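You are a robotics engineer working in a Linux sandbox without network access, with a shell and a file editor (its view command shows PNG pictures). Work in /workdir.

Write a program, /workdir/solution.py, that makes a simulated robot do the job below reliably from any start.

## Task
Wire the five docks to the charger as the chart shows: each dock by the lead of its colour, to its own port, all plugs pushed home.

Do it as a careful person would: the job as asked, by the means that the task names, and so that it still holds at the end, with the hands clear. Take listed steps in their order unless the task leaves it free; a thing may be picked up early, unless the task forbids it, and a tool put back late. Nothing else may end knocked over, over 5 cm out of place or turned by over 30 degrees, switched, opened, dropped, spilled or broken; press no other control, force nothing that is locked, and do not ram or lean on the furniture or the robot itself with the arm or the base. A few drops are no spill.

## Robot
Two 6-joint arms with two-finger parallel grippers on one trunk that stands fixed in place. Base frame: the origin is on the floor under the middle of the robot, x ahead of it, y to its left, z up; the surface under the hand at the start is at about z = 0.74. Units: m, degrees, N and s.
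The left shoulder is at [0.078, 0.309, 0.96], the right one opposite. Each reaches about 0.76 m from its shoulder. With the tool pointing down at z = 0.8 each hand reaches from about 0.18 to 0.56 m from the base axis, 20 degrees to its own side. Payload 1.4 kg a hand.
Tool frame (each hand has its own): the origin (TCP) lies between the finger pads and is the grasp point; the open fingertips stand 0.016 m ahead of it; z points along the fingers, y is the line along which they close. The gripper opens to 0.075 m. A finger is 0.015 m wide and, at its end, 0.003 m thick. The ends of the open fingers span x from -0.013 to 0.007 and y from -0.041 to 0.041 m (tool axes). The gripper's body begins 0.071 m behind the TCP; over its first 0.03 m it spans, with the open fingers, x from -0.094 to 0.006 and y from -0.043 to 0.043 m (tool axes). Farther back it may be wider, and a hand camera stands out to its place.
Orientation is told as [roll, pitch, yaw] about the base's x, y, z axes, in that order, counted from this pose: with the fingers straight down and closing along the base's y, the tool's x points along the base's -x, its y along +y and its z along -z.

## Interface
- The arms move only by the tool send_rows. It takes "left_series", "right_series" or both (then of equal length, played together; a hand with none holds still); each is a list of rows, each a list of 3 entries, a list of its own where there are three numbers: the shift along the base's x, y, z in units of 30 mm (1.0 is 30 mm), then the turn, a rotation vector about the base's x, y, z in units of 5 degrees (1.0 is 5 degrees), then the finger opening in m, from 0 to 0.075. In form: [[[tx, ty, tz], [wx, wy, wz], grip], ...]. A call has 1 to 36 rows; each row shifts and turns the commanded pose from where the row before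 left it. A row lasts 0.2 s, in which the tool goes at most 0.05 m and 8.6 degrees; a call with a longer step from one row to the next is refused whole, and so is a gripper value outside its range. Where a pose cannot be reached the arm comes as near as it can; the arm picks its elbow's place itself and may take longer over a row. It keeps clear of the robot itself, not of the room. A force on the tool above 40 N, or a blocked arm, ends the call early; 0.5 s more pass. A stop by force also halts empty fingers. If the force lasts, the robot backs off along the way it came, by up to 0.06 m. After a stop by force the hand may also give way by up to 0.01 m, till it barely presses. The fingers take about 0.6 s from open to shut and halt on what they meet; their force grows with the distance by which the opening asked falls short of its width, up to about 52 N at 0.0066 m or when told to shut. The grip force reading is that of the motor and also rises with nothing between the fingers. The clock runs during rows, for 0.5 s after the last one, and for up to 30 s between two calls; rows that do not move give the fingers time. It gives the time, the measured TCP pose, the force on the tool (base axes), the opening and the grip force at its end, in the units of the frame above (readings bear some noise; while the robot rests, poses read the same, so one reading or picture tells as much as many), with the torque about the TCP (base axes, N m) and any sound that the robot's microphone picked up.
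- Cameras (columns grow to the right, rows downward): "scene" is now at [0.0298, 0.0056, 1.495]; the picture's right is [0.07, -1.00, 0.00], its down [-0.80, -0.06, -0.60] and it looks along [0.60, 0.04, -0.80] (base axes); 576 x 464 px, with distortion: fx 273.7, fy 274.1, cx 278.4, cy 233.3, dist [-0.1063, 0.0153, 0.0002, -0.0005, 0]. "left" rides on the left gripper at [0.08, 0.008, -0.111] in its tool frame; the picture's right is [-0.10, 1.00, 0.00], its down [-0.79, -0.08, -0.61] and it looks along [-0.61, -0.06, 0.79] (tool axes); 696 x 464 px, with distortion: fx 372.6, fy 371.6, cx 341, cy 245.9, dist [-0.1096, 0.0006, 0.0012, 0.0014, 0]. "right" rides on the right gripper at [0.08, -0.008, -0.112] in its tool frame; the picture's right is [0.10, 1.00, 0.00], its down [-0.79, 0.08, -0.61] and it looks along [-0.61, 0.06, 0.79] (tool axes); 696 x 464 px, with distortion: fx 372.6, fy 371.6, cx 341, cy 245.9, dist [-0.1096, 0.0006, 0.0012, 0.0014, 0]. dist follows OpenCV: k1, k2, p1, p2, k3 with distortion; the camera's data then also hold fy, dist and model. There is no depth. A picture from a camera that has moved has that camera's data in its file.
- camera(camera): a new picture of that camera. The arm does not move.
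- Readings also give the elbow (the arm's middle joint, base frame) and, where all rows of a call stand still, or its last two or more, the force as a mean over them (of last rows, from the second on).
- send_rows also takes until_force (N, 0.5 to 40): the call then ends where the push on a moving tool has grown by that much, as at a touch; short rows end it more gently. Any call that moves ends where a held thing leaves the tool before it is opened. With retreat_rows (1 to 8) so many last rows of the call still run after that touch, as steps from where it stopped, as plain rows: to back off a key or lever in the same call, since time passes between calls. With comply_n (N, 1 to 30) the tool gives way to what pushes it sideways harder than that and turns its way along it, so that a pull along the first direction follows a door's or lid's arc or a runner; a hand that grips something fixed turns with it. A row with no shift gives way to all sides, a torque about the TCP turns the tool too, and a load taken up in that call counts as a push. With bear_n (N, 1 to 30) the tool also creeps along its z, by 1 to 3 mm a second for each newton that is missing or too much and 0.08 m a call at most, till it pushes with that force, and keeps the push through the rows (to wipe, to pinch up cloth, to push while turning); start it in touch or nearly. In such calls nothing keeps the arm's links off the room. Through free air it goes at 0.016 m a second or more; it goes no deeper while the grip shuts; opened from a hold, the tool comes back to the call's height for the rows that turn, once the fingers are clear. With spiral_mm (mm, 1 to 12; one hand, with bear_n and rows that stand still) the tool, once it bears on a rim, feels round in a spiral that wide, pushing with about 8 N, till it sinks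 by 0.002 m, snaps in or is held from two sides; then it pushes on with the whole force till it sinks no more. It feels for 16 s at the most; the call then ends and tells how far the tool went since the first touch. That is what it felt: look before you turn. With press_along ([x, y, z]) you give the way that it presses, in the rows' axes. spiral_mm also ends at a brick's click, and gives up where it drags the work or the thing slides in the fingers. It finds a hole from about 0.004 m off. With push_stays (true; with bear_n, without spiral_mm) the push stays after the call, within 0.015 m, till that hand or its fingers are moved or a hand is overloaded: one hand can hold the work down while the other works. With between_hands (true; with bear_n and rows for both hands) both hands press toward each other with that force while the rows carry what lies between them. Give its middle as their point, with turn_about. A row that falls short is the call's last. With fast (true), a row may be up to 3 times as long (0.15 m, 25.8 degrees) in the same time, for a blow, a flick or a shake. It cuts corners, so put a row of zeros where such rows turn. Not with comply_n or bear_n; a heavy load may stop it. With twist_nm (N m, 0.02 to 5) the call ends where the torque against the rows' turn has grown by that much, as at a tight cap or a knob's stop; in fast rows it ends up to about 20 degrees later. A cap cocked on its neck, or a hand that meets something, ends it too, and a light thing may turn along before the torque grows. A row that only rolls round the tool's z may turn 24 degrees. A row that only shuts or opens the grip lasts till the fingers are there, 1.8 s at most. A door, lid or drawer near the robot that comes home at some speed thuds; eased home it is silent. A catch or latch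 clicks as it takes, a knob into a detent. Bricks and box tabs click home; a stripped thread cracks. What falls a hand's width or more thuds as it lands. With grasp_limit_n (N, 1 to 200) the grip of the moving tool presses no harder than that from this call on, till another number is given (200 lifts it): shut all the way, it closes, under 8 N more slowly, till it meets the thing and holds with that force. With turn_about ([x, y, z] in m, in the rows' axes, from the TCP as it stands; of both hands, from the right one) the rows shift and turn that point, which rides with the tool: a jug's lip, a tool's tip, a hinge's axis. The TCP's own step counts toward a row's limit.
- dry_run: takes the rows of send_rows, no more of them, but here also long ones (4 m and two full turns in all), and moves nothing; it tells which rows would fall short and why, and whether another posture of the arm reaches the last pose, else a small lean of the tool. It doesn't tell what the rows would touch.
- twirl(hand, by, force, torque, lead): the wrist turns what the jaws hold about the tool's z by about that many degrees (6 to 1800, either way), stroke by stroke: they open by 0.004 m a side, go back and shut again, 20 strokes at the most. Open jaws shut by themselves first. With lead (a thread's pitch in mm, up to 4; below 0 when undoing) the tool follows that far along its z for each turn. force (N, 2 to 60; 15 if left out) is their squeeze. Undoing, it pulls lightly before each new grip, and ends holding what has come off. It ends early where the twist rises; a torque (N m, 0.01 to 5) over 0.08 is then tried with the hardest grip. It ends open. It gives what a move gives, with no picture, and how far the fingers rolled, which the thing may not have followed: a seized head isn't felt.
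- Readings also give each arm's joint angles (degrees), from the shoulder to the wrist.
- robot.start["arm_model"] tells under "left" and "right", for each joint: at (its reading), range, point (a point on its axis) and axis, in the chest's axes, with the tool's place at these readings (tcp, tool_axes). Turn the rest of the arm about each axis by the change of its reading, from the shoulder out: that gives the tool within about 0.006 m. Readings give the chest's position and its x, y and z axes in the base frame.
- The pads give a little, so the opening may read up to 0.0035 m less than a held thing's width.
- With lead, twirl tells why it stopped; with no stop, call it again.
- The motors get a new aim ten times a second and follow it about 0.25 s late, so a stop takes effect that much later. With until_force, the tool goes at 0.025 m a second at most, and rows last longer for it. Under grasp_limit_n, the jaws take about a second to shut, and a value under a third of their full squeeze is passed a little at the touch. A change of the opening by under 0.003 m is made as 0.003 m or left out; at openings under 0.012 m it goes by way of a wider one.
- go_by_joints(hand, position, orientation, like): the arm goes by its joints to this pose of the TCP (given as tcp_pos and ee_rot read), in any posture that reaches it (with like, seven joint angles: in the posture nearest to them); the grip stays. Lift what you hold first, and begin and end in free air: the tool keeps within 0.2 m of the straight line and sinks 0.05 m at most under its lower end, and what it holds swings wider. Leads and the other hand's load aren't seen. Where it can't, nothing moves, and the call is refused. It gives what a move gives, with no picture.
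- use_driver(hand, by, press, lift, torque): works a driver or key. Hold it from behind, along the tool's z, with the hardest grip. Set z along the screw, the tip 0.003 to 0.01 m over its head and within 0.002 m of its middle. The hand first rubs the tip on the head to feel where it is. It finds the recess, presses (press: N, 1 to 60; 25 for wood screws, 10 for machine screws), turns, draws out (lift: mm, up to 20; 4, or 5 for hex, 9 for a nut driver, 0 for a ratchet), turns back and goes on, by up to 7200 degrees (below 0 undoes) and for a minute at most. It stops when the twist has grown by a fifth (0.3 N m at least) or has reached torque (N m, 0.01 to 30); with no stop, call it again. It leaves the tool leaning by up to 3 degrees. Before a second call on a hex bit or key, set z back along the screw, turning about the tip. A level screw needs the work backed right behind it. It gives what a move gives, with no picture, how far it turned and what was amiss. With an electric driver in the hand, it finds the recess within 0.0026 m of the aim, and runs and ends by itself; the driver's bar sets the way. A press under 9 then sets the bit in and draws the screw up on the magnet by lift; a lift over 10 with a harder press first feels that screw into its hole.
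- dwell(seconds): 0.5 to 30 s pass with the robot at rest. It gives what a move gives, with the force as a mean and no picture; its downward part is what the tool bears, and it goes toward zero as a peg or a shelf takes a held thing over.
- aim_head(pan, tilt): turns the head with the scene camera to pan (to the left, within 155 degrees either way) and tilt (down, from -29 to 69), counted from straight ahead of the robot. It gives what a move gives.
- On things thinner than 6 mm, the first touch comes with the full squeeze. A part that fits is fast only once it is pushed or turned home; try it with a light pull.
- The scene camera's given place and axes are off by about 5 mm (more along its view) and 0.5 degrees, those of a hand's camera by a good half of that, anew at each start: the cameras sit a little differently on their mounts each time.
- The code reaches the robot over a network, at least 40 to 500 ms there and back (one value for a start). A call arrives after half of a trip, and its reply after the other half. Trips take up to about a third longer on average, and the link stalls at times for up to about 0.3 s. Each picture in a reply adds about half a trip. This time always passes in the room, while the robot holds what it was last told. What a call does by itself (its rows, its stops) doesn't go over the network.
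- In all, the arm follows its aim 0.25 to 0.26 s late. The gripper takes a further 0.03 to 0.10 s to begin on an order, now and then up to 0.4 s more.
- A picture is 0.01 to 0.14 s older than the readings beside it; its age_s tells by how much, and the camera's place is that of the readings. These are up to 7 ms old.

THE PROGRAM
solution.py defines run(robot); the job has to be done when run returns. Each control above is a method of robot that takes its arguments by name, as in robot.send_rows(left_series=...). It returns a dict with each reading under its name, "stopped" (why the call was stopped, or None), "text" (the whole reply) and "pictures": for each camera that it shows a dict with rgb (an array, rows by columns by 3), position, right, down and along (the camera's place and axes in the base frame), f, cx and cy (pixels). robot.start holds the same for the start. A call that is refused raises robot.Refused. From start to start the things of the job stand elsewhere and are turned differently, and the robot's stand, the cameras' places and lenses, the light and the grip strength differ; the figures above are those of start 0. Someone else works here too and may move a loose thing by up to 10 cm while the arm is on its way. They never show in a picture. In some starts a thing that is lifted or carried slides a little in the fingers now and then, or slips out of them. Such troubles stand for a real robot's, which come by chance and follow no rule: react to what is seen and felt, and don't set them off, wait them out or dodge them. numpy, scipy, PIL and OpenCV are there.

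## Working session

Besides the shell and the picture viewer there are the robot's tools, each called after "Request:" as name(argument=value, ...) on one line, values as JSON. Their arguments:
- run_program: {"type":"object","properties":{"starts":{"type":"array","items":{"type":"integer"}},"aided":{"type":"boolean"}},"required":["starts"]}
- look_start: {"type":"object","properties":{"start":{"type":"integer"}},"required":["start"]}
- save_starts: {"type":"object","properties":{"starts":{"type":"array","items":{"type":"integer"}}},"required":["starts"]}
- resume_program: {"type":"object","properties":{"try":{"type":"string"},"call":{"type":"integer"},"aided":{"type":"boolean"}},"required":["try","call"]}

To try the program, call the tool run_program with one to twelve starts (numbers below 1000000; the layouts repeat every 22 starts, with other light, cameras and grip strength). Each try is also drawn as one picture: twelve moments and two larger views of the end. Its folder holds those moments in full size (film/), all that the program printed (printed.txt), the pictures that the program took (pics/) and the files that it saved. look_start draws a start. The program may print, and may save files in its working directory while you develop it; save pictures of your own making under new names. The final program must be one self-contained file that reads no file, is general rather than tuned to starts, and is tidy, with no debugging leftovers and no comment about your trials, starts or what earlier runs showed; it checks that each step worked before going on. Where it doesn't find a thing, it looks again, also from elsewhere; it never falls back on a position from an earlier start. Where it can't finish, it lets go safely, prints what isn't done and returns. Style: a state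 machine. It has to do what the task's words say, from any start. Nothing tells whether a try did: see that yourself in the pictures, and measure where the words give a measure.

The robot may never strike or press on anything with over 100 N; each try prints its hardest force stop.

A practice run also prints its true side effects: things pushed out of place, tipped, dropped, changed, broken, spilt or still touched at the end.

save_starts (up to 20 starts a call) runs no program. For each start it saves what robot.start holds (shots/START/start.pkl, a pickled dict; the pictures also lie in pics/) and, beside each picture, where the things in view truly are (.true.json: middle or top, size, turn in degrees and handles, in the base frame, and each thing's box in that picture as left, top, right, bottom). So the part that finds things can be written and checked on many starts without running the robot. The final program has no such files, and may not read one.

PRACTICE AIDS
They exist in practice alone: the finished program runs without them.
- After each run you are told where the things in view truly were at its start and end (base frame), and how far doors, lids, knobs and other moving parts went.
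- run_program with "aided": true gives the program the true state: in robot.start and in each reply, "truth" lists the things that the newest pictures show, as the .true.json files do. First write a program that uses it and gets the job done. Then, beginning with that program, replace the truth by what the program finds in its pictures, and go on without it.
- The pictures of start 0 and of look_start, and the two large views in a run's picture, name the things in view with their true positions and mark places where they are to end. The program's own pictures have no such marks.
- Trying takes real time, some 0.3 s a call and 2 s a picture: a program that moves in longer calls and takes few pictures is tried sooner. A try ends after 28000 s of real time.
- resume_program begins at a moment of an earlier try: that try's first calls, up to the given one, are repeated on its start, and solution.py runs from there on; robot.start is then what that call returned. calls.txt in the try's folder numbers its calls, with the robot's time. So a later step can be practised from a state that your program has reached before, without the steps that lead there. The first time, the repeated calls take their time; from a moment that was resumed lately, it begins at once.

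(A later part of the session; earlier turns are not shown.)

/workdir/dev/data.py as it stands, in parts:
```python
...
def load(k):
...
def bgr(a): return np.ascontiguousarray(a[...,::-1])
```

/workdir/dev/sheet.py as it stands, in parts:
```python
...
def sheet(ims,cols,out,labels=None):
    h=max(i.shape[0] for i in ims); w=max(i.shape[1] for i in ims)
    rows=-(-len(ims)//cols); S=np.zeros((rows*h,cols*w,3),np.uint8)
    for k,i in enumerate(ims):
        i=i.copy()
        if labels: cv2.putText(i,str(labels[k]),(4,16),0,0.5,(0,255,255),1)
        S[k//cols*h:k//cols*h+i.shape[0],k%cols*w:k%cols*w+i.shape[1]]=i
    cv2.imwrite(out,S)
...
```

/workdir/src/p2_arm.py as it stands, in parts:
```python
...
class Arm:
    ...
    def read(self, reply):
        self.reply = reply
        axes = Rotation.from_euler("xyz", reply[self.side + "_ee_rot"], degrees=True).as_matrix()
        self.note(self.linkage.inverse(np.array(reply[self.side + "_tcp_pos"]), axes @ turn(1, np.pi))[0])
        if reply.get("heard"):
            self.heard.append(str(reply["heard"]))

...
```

View /workdir/tmp/a.png

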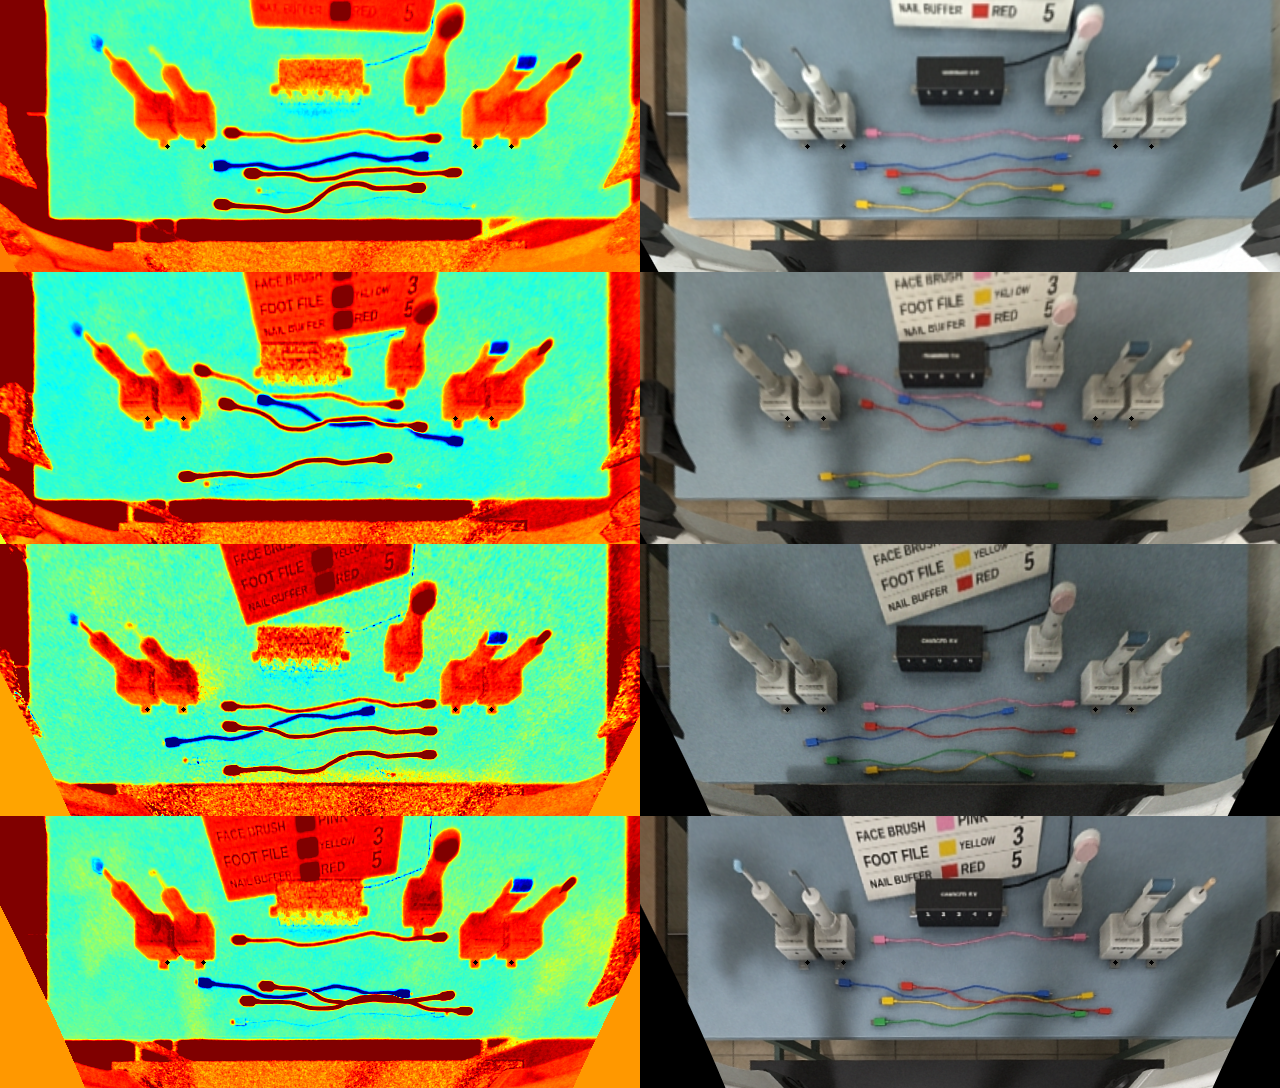

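```bash
cd /workdir && ls && ls src dev && cat src/p1_core.py && cat src/p2_arm.py
```

```text
dev
pics
runs
shots
solution.py
src
start0
tmp
dev:
a1.py
a10.py
a11.py
a12.py
a13.py
a2.py
a3.py
a4.py
a5.py
a6.py
a7.py
a8.py
a9.py
base.py
cal0.py
data.py
dbg.py
e1.py
e2.py
e3.py
e4.py
e5.py
geo.py
kin.py
mkres.py
plot.py
sfm.py
sfm2.py
sfm3.py
sfm4.py
sfm5.py
sfm6.py
sfm7.py
sheet.py
x1.py
x2.py
x3.py
x4.py
x5.py
x6.py
x7.py
x8.py
x_base.py
y1.py
y2.py
y3.py
y4.py
y5.py
z1.py
z2.py

src:
p1_core.py
p2_arm.py
import itertools

import cv2
import numpy as np
from scipy import ndimage
from scipy.optimize import least_squares, linear_sum_assignment
from scipy.spatial.transform import Rotation

# ----------------------------------------------------------------------------
# Geometry. Lengths in metres, angles in radians, z up, x into the sockets.
# ----------------------------------------------------------------------------

DEG = np.pi / 180
EX, EY, EZ = np.eye(3)
TABLE = 0.74
SIDES = ("left", "right")


class Setback(Exception):
    """A step did not work; the state machine decides what to try next."""


def turn(axis, angle):
    """Rotation matrices about the x, y or z axis (0, 1, 2)."""
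    angle = np.asarray(angle, float)
    i, j = (axis + 1) % 3, (axis + 2) % 3
    m = np.zeros(angle.shape + (3, 3))
    m[..., axis, axis] = 1
    m[..., i, i] = m[..., j, j] = np.cos(angle)
    m[..., j, i] = np.sin(angle)
    m[..., i, j] = -m[..., j, i]
    return m


def tool_axes(yaw, pitch, roll=0.0):
    """Tool axes with the fingers pitched forward from straight down."""
    return turn(2, yaw) @ turn(0, roll) @ turn(1, np.pi - np.asarray(pitch))


def spin(vector):
    return Rotation.from_rotvec(vector).as_matrix()


def spin_between(new, old):
    return Rotation.from_matrix(new @ np.swapaxes(old, -1, -2)).as_rotvec()


def apply(axes, vector):
    return (axes @ np.asarray(vector, float)[..., None])[..., 0]


def wrap(angle):
    return (angle + np.pi) % (2 * np.pi) - np.pi


def length(vector):
    return np.linalg.norm(vector, axis=-1)


class Linkage:
    """Kinematics of one arm: a base turn, three parallel joints and a wrist."""

    def __init__(self, model, chest):
        used = [0, 1, 3, 4, 5, 6]
        points = np.array(model["point"])[used] + chest
        tcp = np.array(model["tcp"]) + chest
        self.start = tcp, Rotation.from_matrix(np.transpose(model["tool_axes"])).as_matrix()
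        fingers = self.start[1][:, 2]
        wrist = points[5] + fingers * ((points[4] - points[5]) @ fingers)
        self.base = np.r_[points[0, :2], points[1, 2]]
        chain = np.vstack([points[1:4], wrist]) - self.base
        self.shoulder = length(chain[0])
        self.links = length(np.diff(chain, axis=0))
        self.tool = (tcp - wrist) @ self.start[1]
        self.limits = np.tile([-np.pi, np.pi], (6, 1))
        q = self.inverse(*self.start)[0]
        sense = np.sign((self.forward(q)[3] * np.array(model["axis"])[used]).sum(1))
        room = (np.array(model["range"]) - np.array(model["at"])[:, None])[used] * DEG
        self.limits = np.sort(q[:, None] + sense[:, None] * room, 1)

    def forward(self, q):
        """TCP, tool axes, and the joints' points and axes."""
        slopes = np.cumsum(q[..., 1:4], -1)
        yaw = turn(2, q[..., 0])
        out, across = yaw[..., 0], yaw[..., 1]
        points = [self.base + 0 * out, self.base + self.shoulder * out]
        for k, link in enumerate(self.links):
            slope = slopes[..., k, None]
            points.append(points[-1] + link * (np.sin(slope) * out + np.cos(slope) * EZ))
        wrist = yaw @ turn(1, slopes[..., 2])
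        axes = wrist @ turn(0, q[..., 4] - np.pi / 2) @ turn(2, q[..., 5])
        hinges = [EZ + 0 * out, across, across, across, wrist[..., 0], axes[..., 2]]
        return (points[-1] + axes @ self.tool, axes,
                np.stack(points + points[-1:], -2), np.stack(hinges, -2))

    def inverse(self, tcp, axes):
        """Joint angles and their margin to the limits (below zero: out of reach)."""
        wrist = tcp - axes @ self.tool - self.base
        q1 = np.arctan2(wrist[..., 1], wrist[..., 0])
        m = turn(2, -q1) @ axes
        slope = np.arctan2(m[..., 0, 2], m[..., 2, 2]) % (2 * np.pi)
        upper, fore, hand = self.links
        r = length(wrist[..., :2]) - self.shoulder - hand * np.sin(slope)
        z = wrist[..., 2] - hand * np.cos(slope)
        cosine = (r * r + z * z - upper ** 2 - fore ** 2) / (2 * upper * fore)
        q3 = np.arccos(np.clip(cosine, -1, 1))
        q2 = np.arctan2(r, z) - np.arctan2(fore * np.sin(q3), upper + fore * np.cos(q3))
        q5 = np.pi / 2 - np.arcsin(np.clip(m[..., 1, 2], -1, 1))
        q6 = np.arctan2(m[..., 1, 0], m[..., 1, 1])
        q = np.stack(np.broadcast_arrays(q1, q2, q3, slope - q2 - q3, q5, q6), -1)
        margin = np.minimum(q - self.limits[:, 0], self.limits[:, 1] - q).min(-1)
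        return q, np.minimum(margin, q3 - 15 * DEG)

    def weight_torque(self, q):
        """Rough torque of the arm's own weight at each joint."""
        _, axes, points, hinges = self.forward(q)
        centres = np.concatenate([(points[..., 1:4, :] + points[..., 2:5, :]) / 2,
                                  points[..., 5:, :] + axes[..., None, :, 2] * 0.035,
                                  points[..., 5:, :] + axes[..., None, :, 2] * 0.095], -2)
        weights = -9.81 * np.array([1.5, 1.0, 0.45, 0.4, 0.7]) * np.triu(np.ones((6, 5)), -1)
        levers = weights @ centres - weights.sum(1)[:, None] * points
        return (np.cross(levers, EZ) * hinges).sum(-1)


class Friction:
    """Learns how far each soft joint trails its command, by direction and load."""

    PRIOR = DEG * np.array([[0, 0, .35, 0], [.3, -.05, .3, .105], [-.1, 0, .25, .11],
                            [.3, -.5, .45, .35], [0, -.7, .6, .35], [0, 0, .55, 0]])
    DOUBT = DEG * np.array([[.08, 0, .08, 0], [.3, .04, .15, .02], [.3, .05, .15, .02],
                            [.5, .5, .15, .15], [.15, .5, .12, .15], [.1, 0, .12, 0]])

    def __init__(self):
        self.terms = self.PRIOR.copy()
        self.doubt = np.array([np.diag(d ** 2) for d in self.DOUBT])

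    @staticmethod
    def features(load, way):
        return np.stack(np.broadcast_arrays(1.0, load, way, way * abs(load)), -1)

    def lag(self, load, way):
        return (self.features(load, way) * self.terms).sum(-1)

    def learn(self, load, way, lag, travel):
        drift = (0.03 * DEG) ** 2 * (1 + min(travel / (3 * DEG), 12))
        for j in np.nonzero(way)[0]:
            f = self.features(load[j], way[j])
            self.doubt[j] += np.diag([drift, 0, drift / 3, 0])
            spread = self.doubt[j] @ f
            gain = spread / (f @ spread + (0.1 * DEG) ** 2)
            self.terms[j] += gain * np.clip(lag[j] - f @ self.terms[j], -0.8 * DEG, 0.8 * DEG)
            self.doubt[j] -= np.outer(gain, spread)


class View:
    """One picture with its lens and the place it was taken from."""

    def __init__(self, picture):
        self.rgb = np.asarray(picture["rgb"])
        self.lens = np.array([[picture["f"], 0, picture["cx"]],
                              [0, picture.get("fy", picture["f"]), picture["cy"]], [0, 0, 1.0]])
        self.dist = np.array(picture.get("dist", np.zeros(5)), float)
        axes = np.transpose([picture["right"], picture["down"], picture["along"]])
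        self.told = np.array(picture["position"], float), Rotation.from_matrix(axes).as_matrix()
        self.origin, self.axes = self.told

    def pixels(self, local):
        """Pixels of points in camera axes; points well out of view land far outside."""
        depth = np.maximum(local[..., 2], 1e-4)
        x, y = local[..., 0] / depth, local[..., 1] / depth
        r = np.minimum(x * x + y * y, 2.5)
        k1, k2, p1, p2, k3 = self.dist
        gain = 1 + r * (k1 + r * (k2 + r * k3))
        x0, y0 = np.clip(x, -2, 2), np.clip(y, -2, 2)
        bent = np.stack([x * gain + 2 * p1 * x0 * y0 + p2 * (r + 2 * x0 * x0),
                         y * gain + 2 * p2 * x0 * y0 + p1 * (r + 2 * y0 * y0)], -1)
        return bent * np.diag(self.lens)[:2] + self.lens[:2, 2]

    def project(self, points):
        return self.pixels((points - self.origin) @ self.axes)

    def sees(self, points, border=0):
        uv = self.project(points)
        return ((uv >= border) & (uv <= np.array(self.rgb.shape[1::-1]) - 1 - border)).all(-1)

    def rays(self, uv):
        uv = np.asarray(uv, float)
        flat = cv2.undistortPointsIter(uv.reshape(-1, 1, 2), self.lens, self.dist, None, None,
                                       (cv2.TERM_CRITERIA_COUNT, 25, 0)).reshape(uv.shape)
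        return np.concatenate([flat, np.ones(uv.shape[:-1] + (1,))], -1) @ self.axes.T

    def on_plane(self, uv, axis, value):
        rays = self.rays(uv)
        return self.origin + rays * ((value - self.origin[axis]) / rays[..., axis])[..., None]

    def sample(self, image, points, smooth=cv2.INTER_LINEAR):
        """The image at a grid of points in space; zero where they are out of view."""
        uv = np.clip(self.project(points), -1e4, 1e4).astype(np.float32)
        return cv2.remap(image, uv[..., 0], uv[..., 1], smooth)


# ----------------------------------------------------------------------------
# One arm: where its hand truly is, and how to move it in spite of soft joints.
# ----------------------------------------------------------------------------

OPEN = 0.075
OFFSET, SHIFT, MOUNT_TURN, MOUNT_SHIFT, PLAY, SAG = (
    slice(0, 6), slice(6, 9), slice(9, 12), slice(12, 15), slice(15, 21), slice(21, 27))
MODEL_PRIOR = np.r_[np.zeros(15), DEG * np.array([.22, .06, .03, 0, .1, 0]),
                    0, .0015, .002, .006, .002, 0]
MODEL_DOUBT = np.r_[DEG * np.array([1, 1.5, 1.5, 4, 4, 4]), [.03] * 3, [.5 * DEG] * 3, [.003] * 3,
                    DEG * np.array([.08, .05, .04, .04, .08, .04]),
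                    1e-5, .0007, .001, .002, .002, 1e-5]
SOFTNESS = np.array([.0135, .014, .015, .107, .105, .1])    # radians per newton metre
PLAY_WIDTH = 0.2 * DEG


class Arm:
    def __init__(self, robot, side):
        self.robot, self.side = robot, side
        chest = np.array([0, 0, round(robot.start["chest position"][2], 3)])
        self.linkage = Linkage(robot.start["arm_model"][side], chest)
        self.friction = Friction()
        self.model = MODEL_PRIOR.copy()
        tcp, axes = self.linkage.start
        origin, camera = View(robot.start["pictures"][side]).told
        self.mount = (origin - tcp) @ axes, axes.T @ camera
        self.q = self.command = self.linkage.inverse(tcp, axes)[0]
        self.slack = np.zeros(6)
        self.grip = OPEN
        self.reply = robot.start
        self.heard = []

    # -- the calibrated model

    def true_pose(self, q, slack, model=None, load=None):
        model = self.model if model is None else model
        load = self.linkage.weight_torque(q) if load is None else load
        tcp, axes, _, _ = self.linkage.forward(
            q + model[OFFSET] - model[PLAY] * slack + model[SAG] * load)
        return tcp + model[SHIFT], axes

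    def camera_in_tool(self, model=None):
        model = self.model if model is None else model
        return self.mount[0] + model[MOUNT_SHIFT], spin(model[MOUNT_TURN]) @ self.mount[1]

    def camera_pose(self, tcp, axes, model=None):
        origin, camera = self.camera_in_tool(model)
        return tcp + axes @ origin, axes @ camera

    def joints_for(self, tcp, axes):
        """Motor angles (play left aside) for a true pose, and their margin."""
        q, margin = self.linkage.inverse(tcp - self.model[SHIFT], axes)
        motors = q - self.model[OFFSET] - self.model[SAG] * self.linkage.weight_torque(q)
        limits = self.linkage.limits
        return motors, np.minimum(margin, np.minimum(motors - limits[:, 0], limits[:, 1] - motors).min(-1))

    @property
    def pose(self):
        return self.true_pose(self.q, self.slack)

    @property
    def width(self):
        return self.reply[self.side + "_width"]

    def look(self):
        view = View(self.robot.camera(camera=self.side)["pictures"][self.side])
        axes = view.told[1] @ self.mount[1].T
        self.note(self.linkage.inverse(view.told[0] - axes @ self.mount[0], axes)[0])
        view.q, view.slack, view.width = self.q, self.slack, self.width
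        return self.place(view)

    def place(self, view):
        view.tool = self.true_pose(view.q, view.slack)
        view.origin, view.axes = self.camera_pose(*view.tool)
        return view

    # -- moving

    def note(self, q):
        self.slack = np.clip(self.slack + (q - self.q) / PLAY_WIDTH, -1, 1)
        self.q = q

    def read(self, reply):
        self.reply = reply
        axes = Rotation.from_euler("xyz", reply[self.side + "_ee_rot"], degrees=True).as_matrix()
        self.note(self.linkage.inverse(np.array(reply[self.side + "_tcp_pos"]), axes @ turn(1, np.pi))[0])
        if reply.get("heard"):
            self.heard.append(str(reply["heard"]))

    def send(self, commands, hold):
        """Plays joint commands as rows; returns why the robot stopped, or None."""
        commands = np.vstack([self.command, commands])
        tcp, axes, _, _ = self.linkage.forward(commands)
        rows = []
        for k in range(1, len(commands)):
            shift, twist = tcp[k] - tcp[k - 1], spin_between(axes[k], axes[k - 1]) / DEG
            n = int(max(length(shift) / 0.049, length(twist) / 8.5)) + 1
            rows += [[(shift / 0.03 / n).tolist(), (twist / 5 / n).tolist(), self.grip]] * n
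        rows += [[[0, 0, 0], [0, 0, 0], self.grip]] * hold
        self.command = commands[-1]
        for part in np.array_split(np.arange(len(rows)), (len(rows) + 35) // 36):
            reply = self.robot.send_rows(**{self.side + "_series": [rows[k] for k in part]})
            if reply["stopped"]:
                break
        return reply

    def follow(self, tcp, axes, force=None, hold=2, free=True):
        """Follows true poses, one a row, leading each joint by its friction.

        force: one push per row (newtons, base axes) and the point where it acts.
        """
        links, margin = self.joints_for(tcp, axes)
        if margin.min() < 0.5 * DEG:
            raise Setback("a pose is out of reach")
        loads = self.linkage.weight_torque(links)
        play = self.model[PLAY]
        start = self.q
        target, link = self.q.copy(), self.q - play * self.slack
        middle = self.friction.lag(loads[0], 0)
        lead = np.clip((self.command - self.q - middle) / (self.friction.lag(loads[0], 1) - middle), -.6, .6)
        way, turned, commands = np.zeros(6), self.q.copy(), []
        for wanted, load in zip(links, loads):
            moves = abs(wanted - link) > np.where(np.sign(wanted - link) == way, 0, 0.08 * DEG)
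            new_way = np.where(moves, np.sign(wanted - link), way)
            turned = np.where(new_way != way, target, turned)
            link = np.where(moves, wanted, link)
            target = np.where(moves, wanted + play * new_way, target)
            way = new_way
            commands.append(target + self.friction.lag(load, np.where(way != 0, way, lead * 0.5)))
        commands = np.array(commands)
        if force is not None:
            pushes, point = force
            _, _, points, hinges = self.linkage.forward(links)
            levers = np.cross(hinges, point - self.model[SHIFT] - points)
            commands += apply(levers, pushes) * SOFTNESS
        reply = self.send(commands, hold)
        self.note(turned)
        self.read(reply)
        if reply["stopped"]:
            self.stopped(reply)
        elif free and force is None and hold >= 2:
            settled = (self.q - turned) * way > 0.7 * DEG
            self.friction.learn(loads[-1], way * settled, self.command - self.q, length(self.q - start))
        return reply["stopped"]

    def stopped(self, reply):
        if "commanded pose" in str(reply["stopped"]):
            self.command = self.q.copy()
            self.unsure = True

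    @staticmethod
    def sweep(poses, step, twist, ease=True):
        """Rows through a list of poses, slowing down at the end."""
        legs = [(a, b[0] - a[0], spin_between(b[1], a[1])) for a, b in zip(poses, poses[1:])]
        spans = np.array([max(length(d) / step, length(w) / twist, 1e-6) for _, d, w in legs])
        total = spans.sum()
        tail = [gap for gap in (0.85, 0.3, 0.08) if gap < total * 0.8] if ease else []
        run = total - (tail[0] if tail else 0)
        marks = np.r_[np.linspace(0, run, int(np.ceil(run)) + 1)[1:], total - np.array(tail[1:] + [0] * bool(tail))]
        tcp, axes = [], []
        for mark in marks:
            k = min(np.searchsorted(np.cumsum(spans), mark - 1e-9), len(legs) - 1)
            (p, a), d, w = legs[k]
            part = (mark - spans[:k].sum()) / spans[k]
            tcp.append(p + d * part)
            axes.append(spin(w * part) @ a)
        return np.array(tcp), np.array(axes)

    def move(self, *poses, step=0.03, twist=6.5 * DEG, hold=2, free=True):
        stop = self.follow(*self.sweep([self.pose, *poses], step, twist), hold=hold, free=free)
        if stop:
            raise Setback(f"the {self.side} arm stopped: {stop}")

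    def set_grip(self, opening, rows=3):
        self.grip = float(np.clip(opening, 0, OPEN))
        reply = self.send(np.empty((0, 6)), rows)
        self.read(reply)
        if reply["stopped"]:
            self.stopped(reply)
```

```bash
cd /workdir && cat dev/dbg.py dev/data.py dev/sheet.py && cat dev/y3.py
```

```text
import pickle, copy
np.set_printoptions(precision=4,suppress=True,linewidth=220)
def say(*a): print(*a,file=open('say.txt','a'))
class Rec:
    """robot wrapper: counts calls, keeps truth"""
    def __init__(s,robot): s.r=robot; s.start=robot.start; s.Refused=robot.Refused; s.n=0; s.truth={}; s.log=[]; s.pics=[]
    def __getattr__(s,name):
        f=getattr(s.r,name)
        def g(**k):
            r=f(**k); s.n+=1
            for t in r.get('truth') or []: s.truth[t['name']]=t
            if r.get('stopped'): say('STOP',r['stopped'])
            if r.get('heard'): say('HEARD',r['heard'])
            return r
        return g
def tr(robot,name):
    t=robot.truth.get(name)
    if t: say('   truth',name,t['centre'],t['yaw'],t['tilt'])
    return t
def go(A,p,R,tag='go',**k):
    p=np.array(p,float); A.move((p,R),**k); rep(A,p,R,tag)
def rep(A,p,R,tag):
    pp,RR=A.pose; say(tag,A.side,'#%d'%A.robot.n,p,'err',((pp-p)*1e3).round(1),(spin_between(RR,R)/DEG).round(1),'F',A.reply[A.side+'_contact_force'],'w',A.width)
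def T(y,p,r=0): return tool_axes(y*DEG,p*DEG,r*DEG)
CAL0={'left': [-0.000715, -0.013241, 0.008592, -0.010227, 0.003539, -0.018569, 0.003173, -0.001595, 0.000231, -0.004638, -0.014363, -0.000589, 0.004551, 0.001162, 0.001274, 0.00384, 0.001396, 0.000524, 0.0, 0.001745, 0.0, -0.0, 0.001242, 0.000614, 0.005619, 0.000425, 0.0], 'right': [-0.001831, -0.015819, -0.002902, 0.088681, -0.005294, 0.072135, 0.028257, -0.003252, -0.004753, -3e-05, -0.010557, -0.000781, -9.1e-05, 0.002093, 0.001332, 0.00384, 0.001396, 0.000524, 0.0, 0.001745, 0.0, 0.0, 0.001738, 0.003448, 0.007808, -0.000311, 0.0]}
import pickle,sys,glob,os
for f in sorted(glob.glob('/workdir/src/p*.py')): exec(compile(open(f).read(),f,'exec'))
sys.path.insert(0,'/workdir/dev')
from sheet import sheet
np.set_printoptions(precision=4,suppress=True,linewidth=200)
LAY=pickle.load(open('/workdir/tmp/lay.pkl','rb'))
STARTS=[1,2,3,4,6,8,9,10,13,17]
class Fake:
    def __init__(s,start): s.start=start
def load(k):
    D=pickle.load(open(f'/workdir/runs/024_start{k}/data.pkl','rb')); out=dict(scene=[],left=[],right=[],d=D['d'],start=D['start'])
    out['arms']={s:Arm(Fake(D['start']),s) for s in SIDES}
    for s,tag,p in D['log']:
        p['rgb']=cv2.imdecode(p['rgb'],1)
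        if s=='scene': v=View(p)
        else:
            v=View.__new__(View); v.__dict__.update(p); out['arms'][s].place(v)
        v.tag=tag; out[s].append(v)
    return out
def bgr(a): return np.ascontiguousarray(a[...,::-1])
import sys,cv2,numpy as np
def sheet(ims,cols,out,labels=None):
    h=max(i.shape[0] for i in ims); w=max(i.shape[1] for i in ims)
    rows=-(-len(ims)//cols); S=np.zeros((rows*h,cols*w,3),np.uint8)
    for k,i in enumerate(ims):
        i=i.copy()
        if labels: cv2.putText(i,str(labels[k]),(4,16),0,0.5,(0,255,255),1)
        S[k//cols*h:k//cols*h+i.shape[0],k%cols*w:k%cols*w+i.shape[1]]=i
    cv2.imwrite(out,S)
if __name__=='__main__':
    fs=sys.argv[2:]
    ims=[cv2.imread(f) for f in fs]
    ims=[i[::-1,::-1] if 'scene' not in f and 'film' not in f else i for i,f in zip(ims,fs)]
    sheet(ims,int(sys.argv[1]),'/workdir/tmp/a.png',[f.split('/')[-1] for f in fs])
def cmd(A): return A.command-A.q
def where(robot,name):
    robot.truth.pop(name,None); robot.camera(camera='scene')
    if name not in robot.truth: robot.camera(camera='left')
    if name not in robot.truth: robot.camera(camera='right')
    return tr(robot,name)
def pick(robot,A,name,pitch,width,ahead=0.008,rev=False,z=0.7545):
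    t=where(robot,name); yaw=wrap((t['yaw']+90)*DEG)/DEG; c=np.array(t['centre']); c[2]=0.7455; f=turn(2,yaw*DEG)[:,0]
    ty=wrap((yaw+180*rev)*DEG)/DEG
    R=T(ty,pitch); p=c-f*ahead; p[2]=z; A.grip=width+0.016
    go(A,p+EZ*0.07,R); A.look(); go(A,p,R,step=0.012); A.look(); A.set_grip(0,4); A.look(); tr(robot,name)
    go(A,p+EZ*0.04,R,step=0.015); A.look(); tr(robot,name)
    return ty
def place(robot,A,name,p,R):
    p=np.array(p); go(A,p+EZ*0.04,R,step=0.02); robot.camera(camera='scene'); go(A,p,R,step=0.012); tr(robot,name); A.set_grip(A.width+0.016,3); A.look(); tr(robot,name); go(A,p+[0,-0.02*(A.side=='right'),0.05],R); A.look(); tr(robot,name)
def insert(robot,A,name,face,R):
    go(A,face+[-0.06,0,0.012],R); A.look(); t=tr(robot,name)
    off=np.array(t['centre'])-A.pose[0]; say('off',off)
    q=face-EX*0.024-off
    for k in range(6):
        go(A,q-EX*0.022,R,step=0.012,tag='back'); A.look()
        n=6; tcp=np.linspace(q-EX*0.018,q+EX*0.003,n); A.follow(tcp,np.array([R]*n),force=(np.array([0,0,0,0,1.5,3])[:,None]*EX,q+off+EX*0.02),hold=3); rep(A,q,R,'PECK'); A.look(); t=tr(robot,name)
        miss=np.array(t['centre'])+0.023*np.array([1,np.sin((t['yaw']+90)*DEG),np.sin((t['tilt']-90)*DEG)])-face; miss[0]=0
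        if abs(miss).max()<0.0013: break
        q=q-miss
    A.heard.clear()
    for f in (6,9,12,15,18,21,24,27):
        st=A.follow((q+EX*0.006)[None],R[None],force=(f*EX[None],q+off+EX*0.02),hold=1); rep(A,q,R,'PUSH %d'%f); say('     lag',(cmd(A)/DEG).round(1)); A.look(); tr(robot,name)
        if A.heard or st: break
    p,Rn=A.pose
    A.follow(p[None],Rn[None],hold=3); rep(A,q,R,'relax')
    A.set_grip(A.width+0.012,3); A.look(); tr(robot,name)
    go(A,p+[-0.01,0,0.04],R); A.look(); tr(robot,name)
    go(A,p+[-0.08,0,0.10],R); robot.camera(camera='scene')
def run(robot):
    robot=Rec(robot); L,A=Arm(robot,'left'),Arm(robot,'right')
    for a in(L,A): a.model=np.array(CAL0[a.side])
    R=T(0,42)
    go(A,[0.25,-0.5,1.0],T(0,0))
    for col,py,dy in (('blue',0.031,0.38),('green',0.067,0.29)):
        name=col+' flat plug'
        go(L,[0.35,0.25,0.9],T(45,0))
        pick(robot,L,name,0,0.017,z=0.759)
        place(robot,L,name,[0.425,0.12,0.759],T(-10,0))
        pick(robot,L,name,42,0.017)
        go(L,[0.46,py,0.80],R)
        insert(robot,L,name,np.array([0.565,py,0.774]),R)
        go(L,[0.35,0.3,0.95],T(0,10)); go(L,[0.25,0.5,1.0],T(0,0))
        name=col+' small plug'
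        go(A,[0.33,-0.3,0.9],T(-45,0))
        pick(robot,A,name,0,0.013,z=0.759)
        place(robot,A,name,[0.36,0.08,0.759],T(15,0))
        go(A,[0.33,-0.3,0.95],T(0,0)); go(A,[0.25,-0.5,1.0],T(0,0))
        go(L,[0.35,0.2,0.9],T(0,20))
        pick(robot,L,name,42,0.013)
        go(L,[0.39,0.25,0.80],R); robot.camera(camera='scene')
        insert(robot,L,name,np.array([0.4845,dy,0.774]),R)
```

```bash
cd /workdir && cat dev/z1.py dev/y5.py && ls shots/0 shots/0/pics && cat shots/0/pics/000_scene.true.json | head -150
```

```text
def jmove(A,p,R):
    q0=A.linkage.inverse(*A.pose)[0]; q1,m=A.linkage.inverse(np.array(p,float),R)
    if m<3*DEG: say('unreachable',A.side,p); return False
    n=int(max(abs(q1-q0).max()/(7*DEG),length(p-A.pose[0])/0.035))+2
    u=np.r_[np.linspace(0,1,n+1)[1:-1],1-0.3/n,1][:,None]
    tcp,axes,_,_=A.linkage.forward(q0+u*(q1-q0)); A.follow(tcp,axes); return True
def run(robot):
    robot=Rec(robot); arms={s:Arm(robot,s) for s in SIDES}; log=[]
    for s,g in zip(SIDES,(1,-1)): jmove(arms[s],np.array([0.22,g*0.5,1.0]),T(0,0))
    for pan in (0,25,-25):
        robot.aim_head(pan=pan,tilt=54); log.append(('scene',pan,robot.camera(camera='scene')['pictures']['scene']))
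    base={'cordless toothbrush': (0.533, 0.38), 'cordless flosser': (0.533, 0.29), 'cordless face brush': (0.613, -0.25), 'cordless foot file': (0.533, -0.39), 'cordless nail buffer': (0.533, -0.48)}; t=[t for t in robot.start['truth']+list(robot.truth.values()) if t['name'] in base][0]; d=np.r_[np.array(t['centre'][:2])-base[t['name']],0]
    F={'left':[[.485,.38],[.485,.29],[.565,-.005]],'right':[[.485,-.48],[.485,-.39],[.565,-.25],[.565,-.005]]}
    for s,g in zip(SIDES,(1,-1)):
        A=arms[s]
        def shot(tag,p,R):
            if jmove(A,p,R):
                v=A.look(); pic=dict(rgb=v.rgb,lens=v.lens,dist=v.dist,told=v.told,q=v.q,slack=v.slack,width=v.width); log.append((s,tag,pic))
        for k,f in enumerate(F[s]):
            f=np.r_[f,0.774]+d; e=(-1)**k*g
            shot(('far',k),f+[-0.15,0,0.10],T(0,25,0))
            shot(('side',k),f+[-0.13,0.06*e,0.07],T(-25*e,35,12*e))
        for k,f in list(enumerate(F[s]))[::-1]:
            f=np.r_[f,0.774]+d
            shot(('near',k),f+[-0.10,0,0.04],T(0,42,0))
        jmove(A,f+[-0.16,0,0.15],T(0,20)); jmove(A,np.array([0.22,g*0.5,1.0]),T(60*g,30))
    robot.aim_head(pan=0,tilt=-20)
    for l in log: l[2]['rgb']=cv2.imencode('.png',np.asarray(l[2]['rgb']))[1]
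    st={k:v for k,v in robot.start.items()}
    pickle.dump(dict(log=log,truth=robot.truth,d=d,start=st),open('data.pkl','wb'))
def where(robot,name):
    robot.truth.pop(name,None); robot.camera(camera='scene')
    return tr(robot,name)
def pick(robot,A,name,pitch,width,ahead=0.008,rev=False,z=0.7545):
    t=where(robot,name); yaw=wrap((t['yaw']+90)*DEG)/DEG; c=np.array(t['centre']); c[2]=0.7455; f=turn(2,yaw*DEG)[:,0]
    R=T(yaw,pitch); p=c-f*ahead; p[2]=z; A.grip=width+0.016
    A.move((p+EZ*0.07,R)); A.move((p,R),step=0.012); A.set_grip(0,4); A.move((p+EZ*0.04,R),step=0.015)
def st(robot,A,name,tag):
    A.look(); t=robot.truth[name]; say(tag,'#%d'%robot.n,t['centre'],t['yaw'],t['tilt'],'F',A.reply[A.side+'_contact_force'],'w',A.width); return t
def peck(robot,A,name,face,R,tol=0.0011):
    A.move((face+[-0.06,0,0.009],R)); A.look(); t=robot.truth[name]
    tip=lambda t: np.array(t['centre'])+0.023*np.array([1,np.sin((t['yaw']+90)*DEG),np.sin((t['tilt']-90)*DEG)])
    off=tip(t)-A.pose[0]; q=face-EX*0.001-off
    for k in range(5):
        A.move((q-EX*0.022,R),step=0.012)
        n=6; tcp=np.linspace(q-EX*0.018,q+EX*0.003,n); A.follow(tcp,np.array([R]*n),force=(np.array([0,0,0,0,1.5,3])[:,None]*EX,q+off),hold=3); t=st(robot,A,name,'PECK')
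        miss=tip(t)-face; miss[0]=0
        if abs(miss).max()<tol: break
        q=q-miss
    return q,q+off
def ramp(A,q,R,pt,f0,f1,n,hold,ahead=0.004):
    return A.follow(np.array([q+EX*ahead]*n),np.array([R]*n),force=(np.linspace(f0,f1,n+1)[1:,None]*EX,pt),hold=hold)
def relax(A):
    p,R=A.pose; A.follow(p[None],R[None],hold=3)

def push(robot,A,name,q,R,pt,wig=0):
    A.heard.clear()
    for f in range(7,28,4):
        n=6; ph=np.arange(1,n+1)/n*2*np.pi
        W=spin(wig*DEG*np.stack([0*ph,np.sin(ph),0*ph],1))
        s=A.follow(pt+apply(W,q-pt)+EX*0.004,W@R,force=(np.linspace(f-4,f,n+1)[1:,None]*EX,pt),hold=0); st(robot,A,name,' f%d'%f)
        if s or A.heard: break
    relax(A)
def pull(robot,A,name,pt):
    p,R=A.pose
    for f in range(3,28,3):
        s=A.follow(np.array([p-EX*0.002]*2),np.array([R]*2),force=(-np.array([f-1.5,f])[:,None]*EX,pt),hold=0); t=st(robot,A,name,' pull%d'%f) if 0 else None
        if s or A.pose[0][0]<p[0]-0.012: break
    say('pulled at',f,A.pose[0]-p); relax(A); st(robot,A,name,'after pull')
def run(robot):
    robot=Rec(robot); L,A=Arm(robot,'left'),Arm(robot,'right')
    for a in(L,A): a.model=np.array(CAL0[a.side])
    L.move((np.array([0.25,0.5,1.0]),T(0,0)))
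    name='green flat plug'
    A.move((np.array([0.40,-0.1,0.9]),T(45,35)))
    pick(robot,A,name,42,0.017)
    R=T(0,42); A.move((np.array([0.47,-0.04,0.80]),R))
    face=np.array([0.565,-0.041,0.774])
    for tilt,wig,yaw,roll in ((0,0,0,0),(-3,0,0,0),(3,0,0,0),(-6,0,0,0),(-6,4,0,0),(6,0,0,0),(0,0,3,0),(0,0,0,4)):
        A.look(); now=robot.truth[name]['tilt']-90; pitch=np.arctan2(A.pose[1][0,2],-A.pose[1][2,2])/DEG
        R=T(yaw,pitch+tilt-now,roll); say('TILT',tilt,wig,yaw,roll,'pitch',pitch+tilt-now)
        q,pt=peck(robot,A,name,face,R); push(robot,A,name,q,R,pt,wig); pull(robot,A,name,pt)
        A.move((face+[-0.07,0,0.009],R))
shots/0:
pics
start.pkl

shots/0/pics:
000_left.json
000_left.png
000_left.true.json
000_right.json
000_right.png
000_right.true.json
000_scene.json
000_scene.png
000_scene.true.json
{"time_s": 0.0, "things": [{"name": "blue lead", "centre": [0.449, -0.026, 0.743], "corners": [[0.45, 0.197, 0.745], [0.455, -0.249, 0.747], [0.455, -0.249, 0.747], [0.45, 0.197, 0.745]], "top_z": 0.747, "box": [228, 263, 369, 274]}, {"name": "blue flat plug", "centre": [0.45, 0.218, 0.745], "size": [0.017, 0.011, 0.046], "yaw": -1.0, "tilt": 90, "foot_top_z": [0.74, 0.751], "box": [214, 261, 228, 267]}, {"name": "blue small plug", "centre": [0.456, -0.27, 0.746], "size": [0.013, 0.011, 0.046], "yaw": -178.0, "tilt": 87, "foot_top_z": [0.74, 0.753], "box": [369, 269, 383, 274]}, {"name": "green lead", "centre": [0.451, -0.186, 0.744], "corners": [[0.398, -0.403, 0.745], [0.398, -0.403, 0.745], [0.513, 0.028, 0.747], [0.513, 0.028, 0.747]], "top_z": 0.747, "box": [282, 250, 421, 293]}, {"name": "green flat plug", "centre": [0.519, 0.048, 0.746], "size": [0.017, 0.011, 0.046], "yaw": -17.0, "tilt": 87, "foot_top_z": [0.74, 0.753], "box": [269, 246, 283, 253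]}, {"name": "green small plug", "centre": [0.393, -0.422, 0.745], "size": [0.013, 0.011, 0.044], "yaw": 166.0, "tilt": 90, "foot_top_z": [0.74, 0.751], "box": [421, 289, 435, 296]}, {"name": "pink lead", "centre": [0.514, -0.037, 0.742], "corners": [[0.516, 0.188, 0.745], [0.511, -0.262, 0.745], [0.511, -0.262, 0.745], [0.516, 0.188, 0.745]], "top_z": 0.745, "box": [234, 246, 370, 258]}, {"name": "pink flat plug", "centre": [0.516, 0.209, 0.745], "size": [0.017, 0.011, 0.046], "yaw": 0.0, "tilt": 90, "foot_top_z": [0.74, 0.751], "box": [221, 243, 234, 250]}, {"name": "pink small plug", "centre": [0.511, -0.283, 0.745], "size": [0.013, 0.011, 0.046], "yaw": 180.0, "tilt": 90, "foot_top_z": [0.74, 0.751]}, {"name": "yellow lead", "centre": [0.332, -0.012, 0.742], "corners": [[0.343, 0.213, 0.745], [0.321, -0.236, 0.745], [0.321, -0.236, 0.745], [0.343, 0.213, 0.745]], "top_z": 0.745, "box": [216, 294, 370, 314]}, {"name": "yellow flat plug", "centre": [0.344, 0.234, 0.745], "size": [0.017, 0.011, 0.046], "yaw": -3.0, "tilt": 90, "foot_top_z": [0.74, 0.751], "box": [201, 291, 216, 298]}, {"name": "yellow small plug", "centre": [0.32, -0.258, 0.745], "size": [0.013, 0.011, 0.046], "yaw": 177.0, "tilt": 90, "foot_top_z": [0.74, 0.751], "box": [370, 310, 385, 317]}, {"name": "red lead", "centre": [0.389, -0.079, 0.742], "corners": [[0.401, 0.146, 0.745], [0.378, -0.304, 0.745], [0.378, -0.304, 0.745], [0.401, 0.146, 0.745]], "top_z": 0.745, "box": [242, 278, 390, 297]}, {"name": "red flat plug", "centre": [0.402, 0.167, 0.745], "size": [0.017, 0.011, 0.046], "yaw": -3.0, "tilt": 90, "foot_top_z": [0.74, 0.751], "box": [227, 275, 242, 282]}, {"name": "red small plug", "centre": [0.377, -0.323, 0.745], "size": [0.013, 0.011, 0.044], "yaw": 177.0, "tilt": 90, "foot_top_z": [0.74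, 0.751], "box": [390, 293, 404, 299]}, {"name": "cordless toothbrush", "centre": [0.533, 0.38, 0.883], "size": [0.035, 0.035, 0.17], "yaw": -90.0, "tilt": 0, "foot_top_z": [0.798, 0.968], "box": [154, 191, 178, 230]}]}
```

View /workdir/start0/pics/000_scene.png

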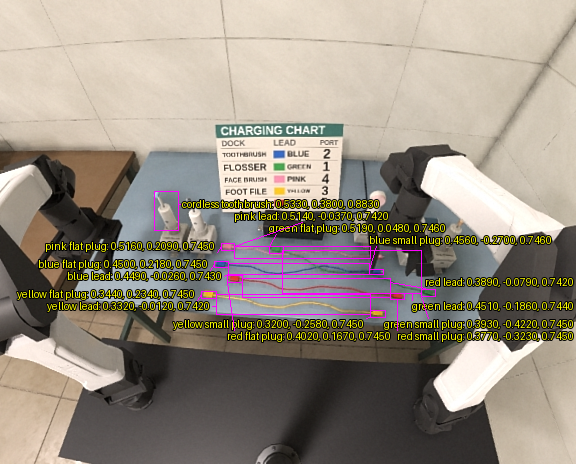

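```bash
cd /workdir && cat > tmp/v1.py <<'E'
exec(open('/workdir/dev/data.py').read())
ims=[];lab=[]
for k in [1,4,6,10]:
    D=load(k); v=D['scene'][0]
    ims.append(cv2.resize(bgr(v.rgb)[90:350,40:540],None,fx=1.8,fy=1.8,interpolation=cv2.INTER_CUBIC)); lab.append(k)
sheet(ims,2,'/workdir/tmp/a.png',lab)
D=load(2)
sheet([bgr(v.rgb)[::-1,::-1] for v in D['left']],3,'/workdir/tmp/b.png',[v.tag for v in D['left']])
E
python3 tmp/v1.py
```

```text
(no output)
```

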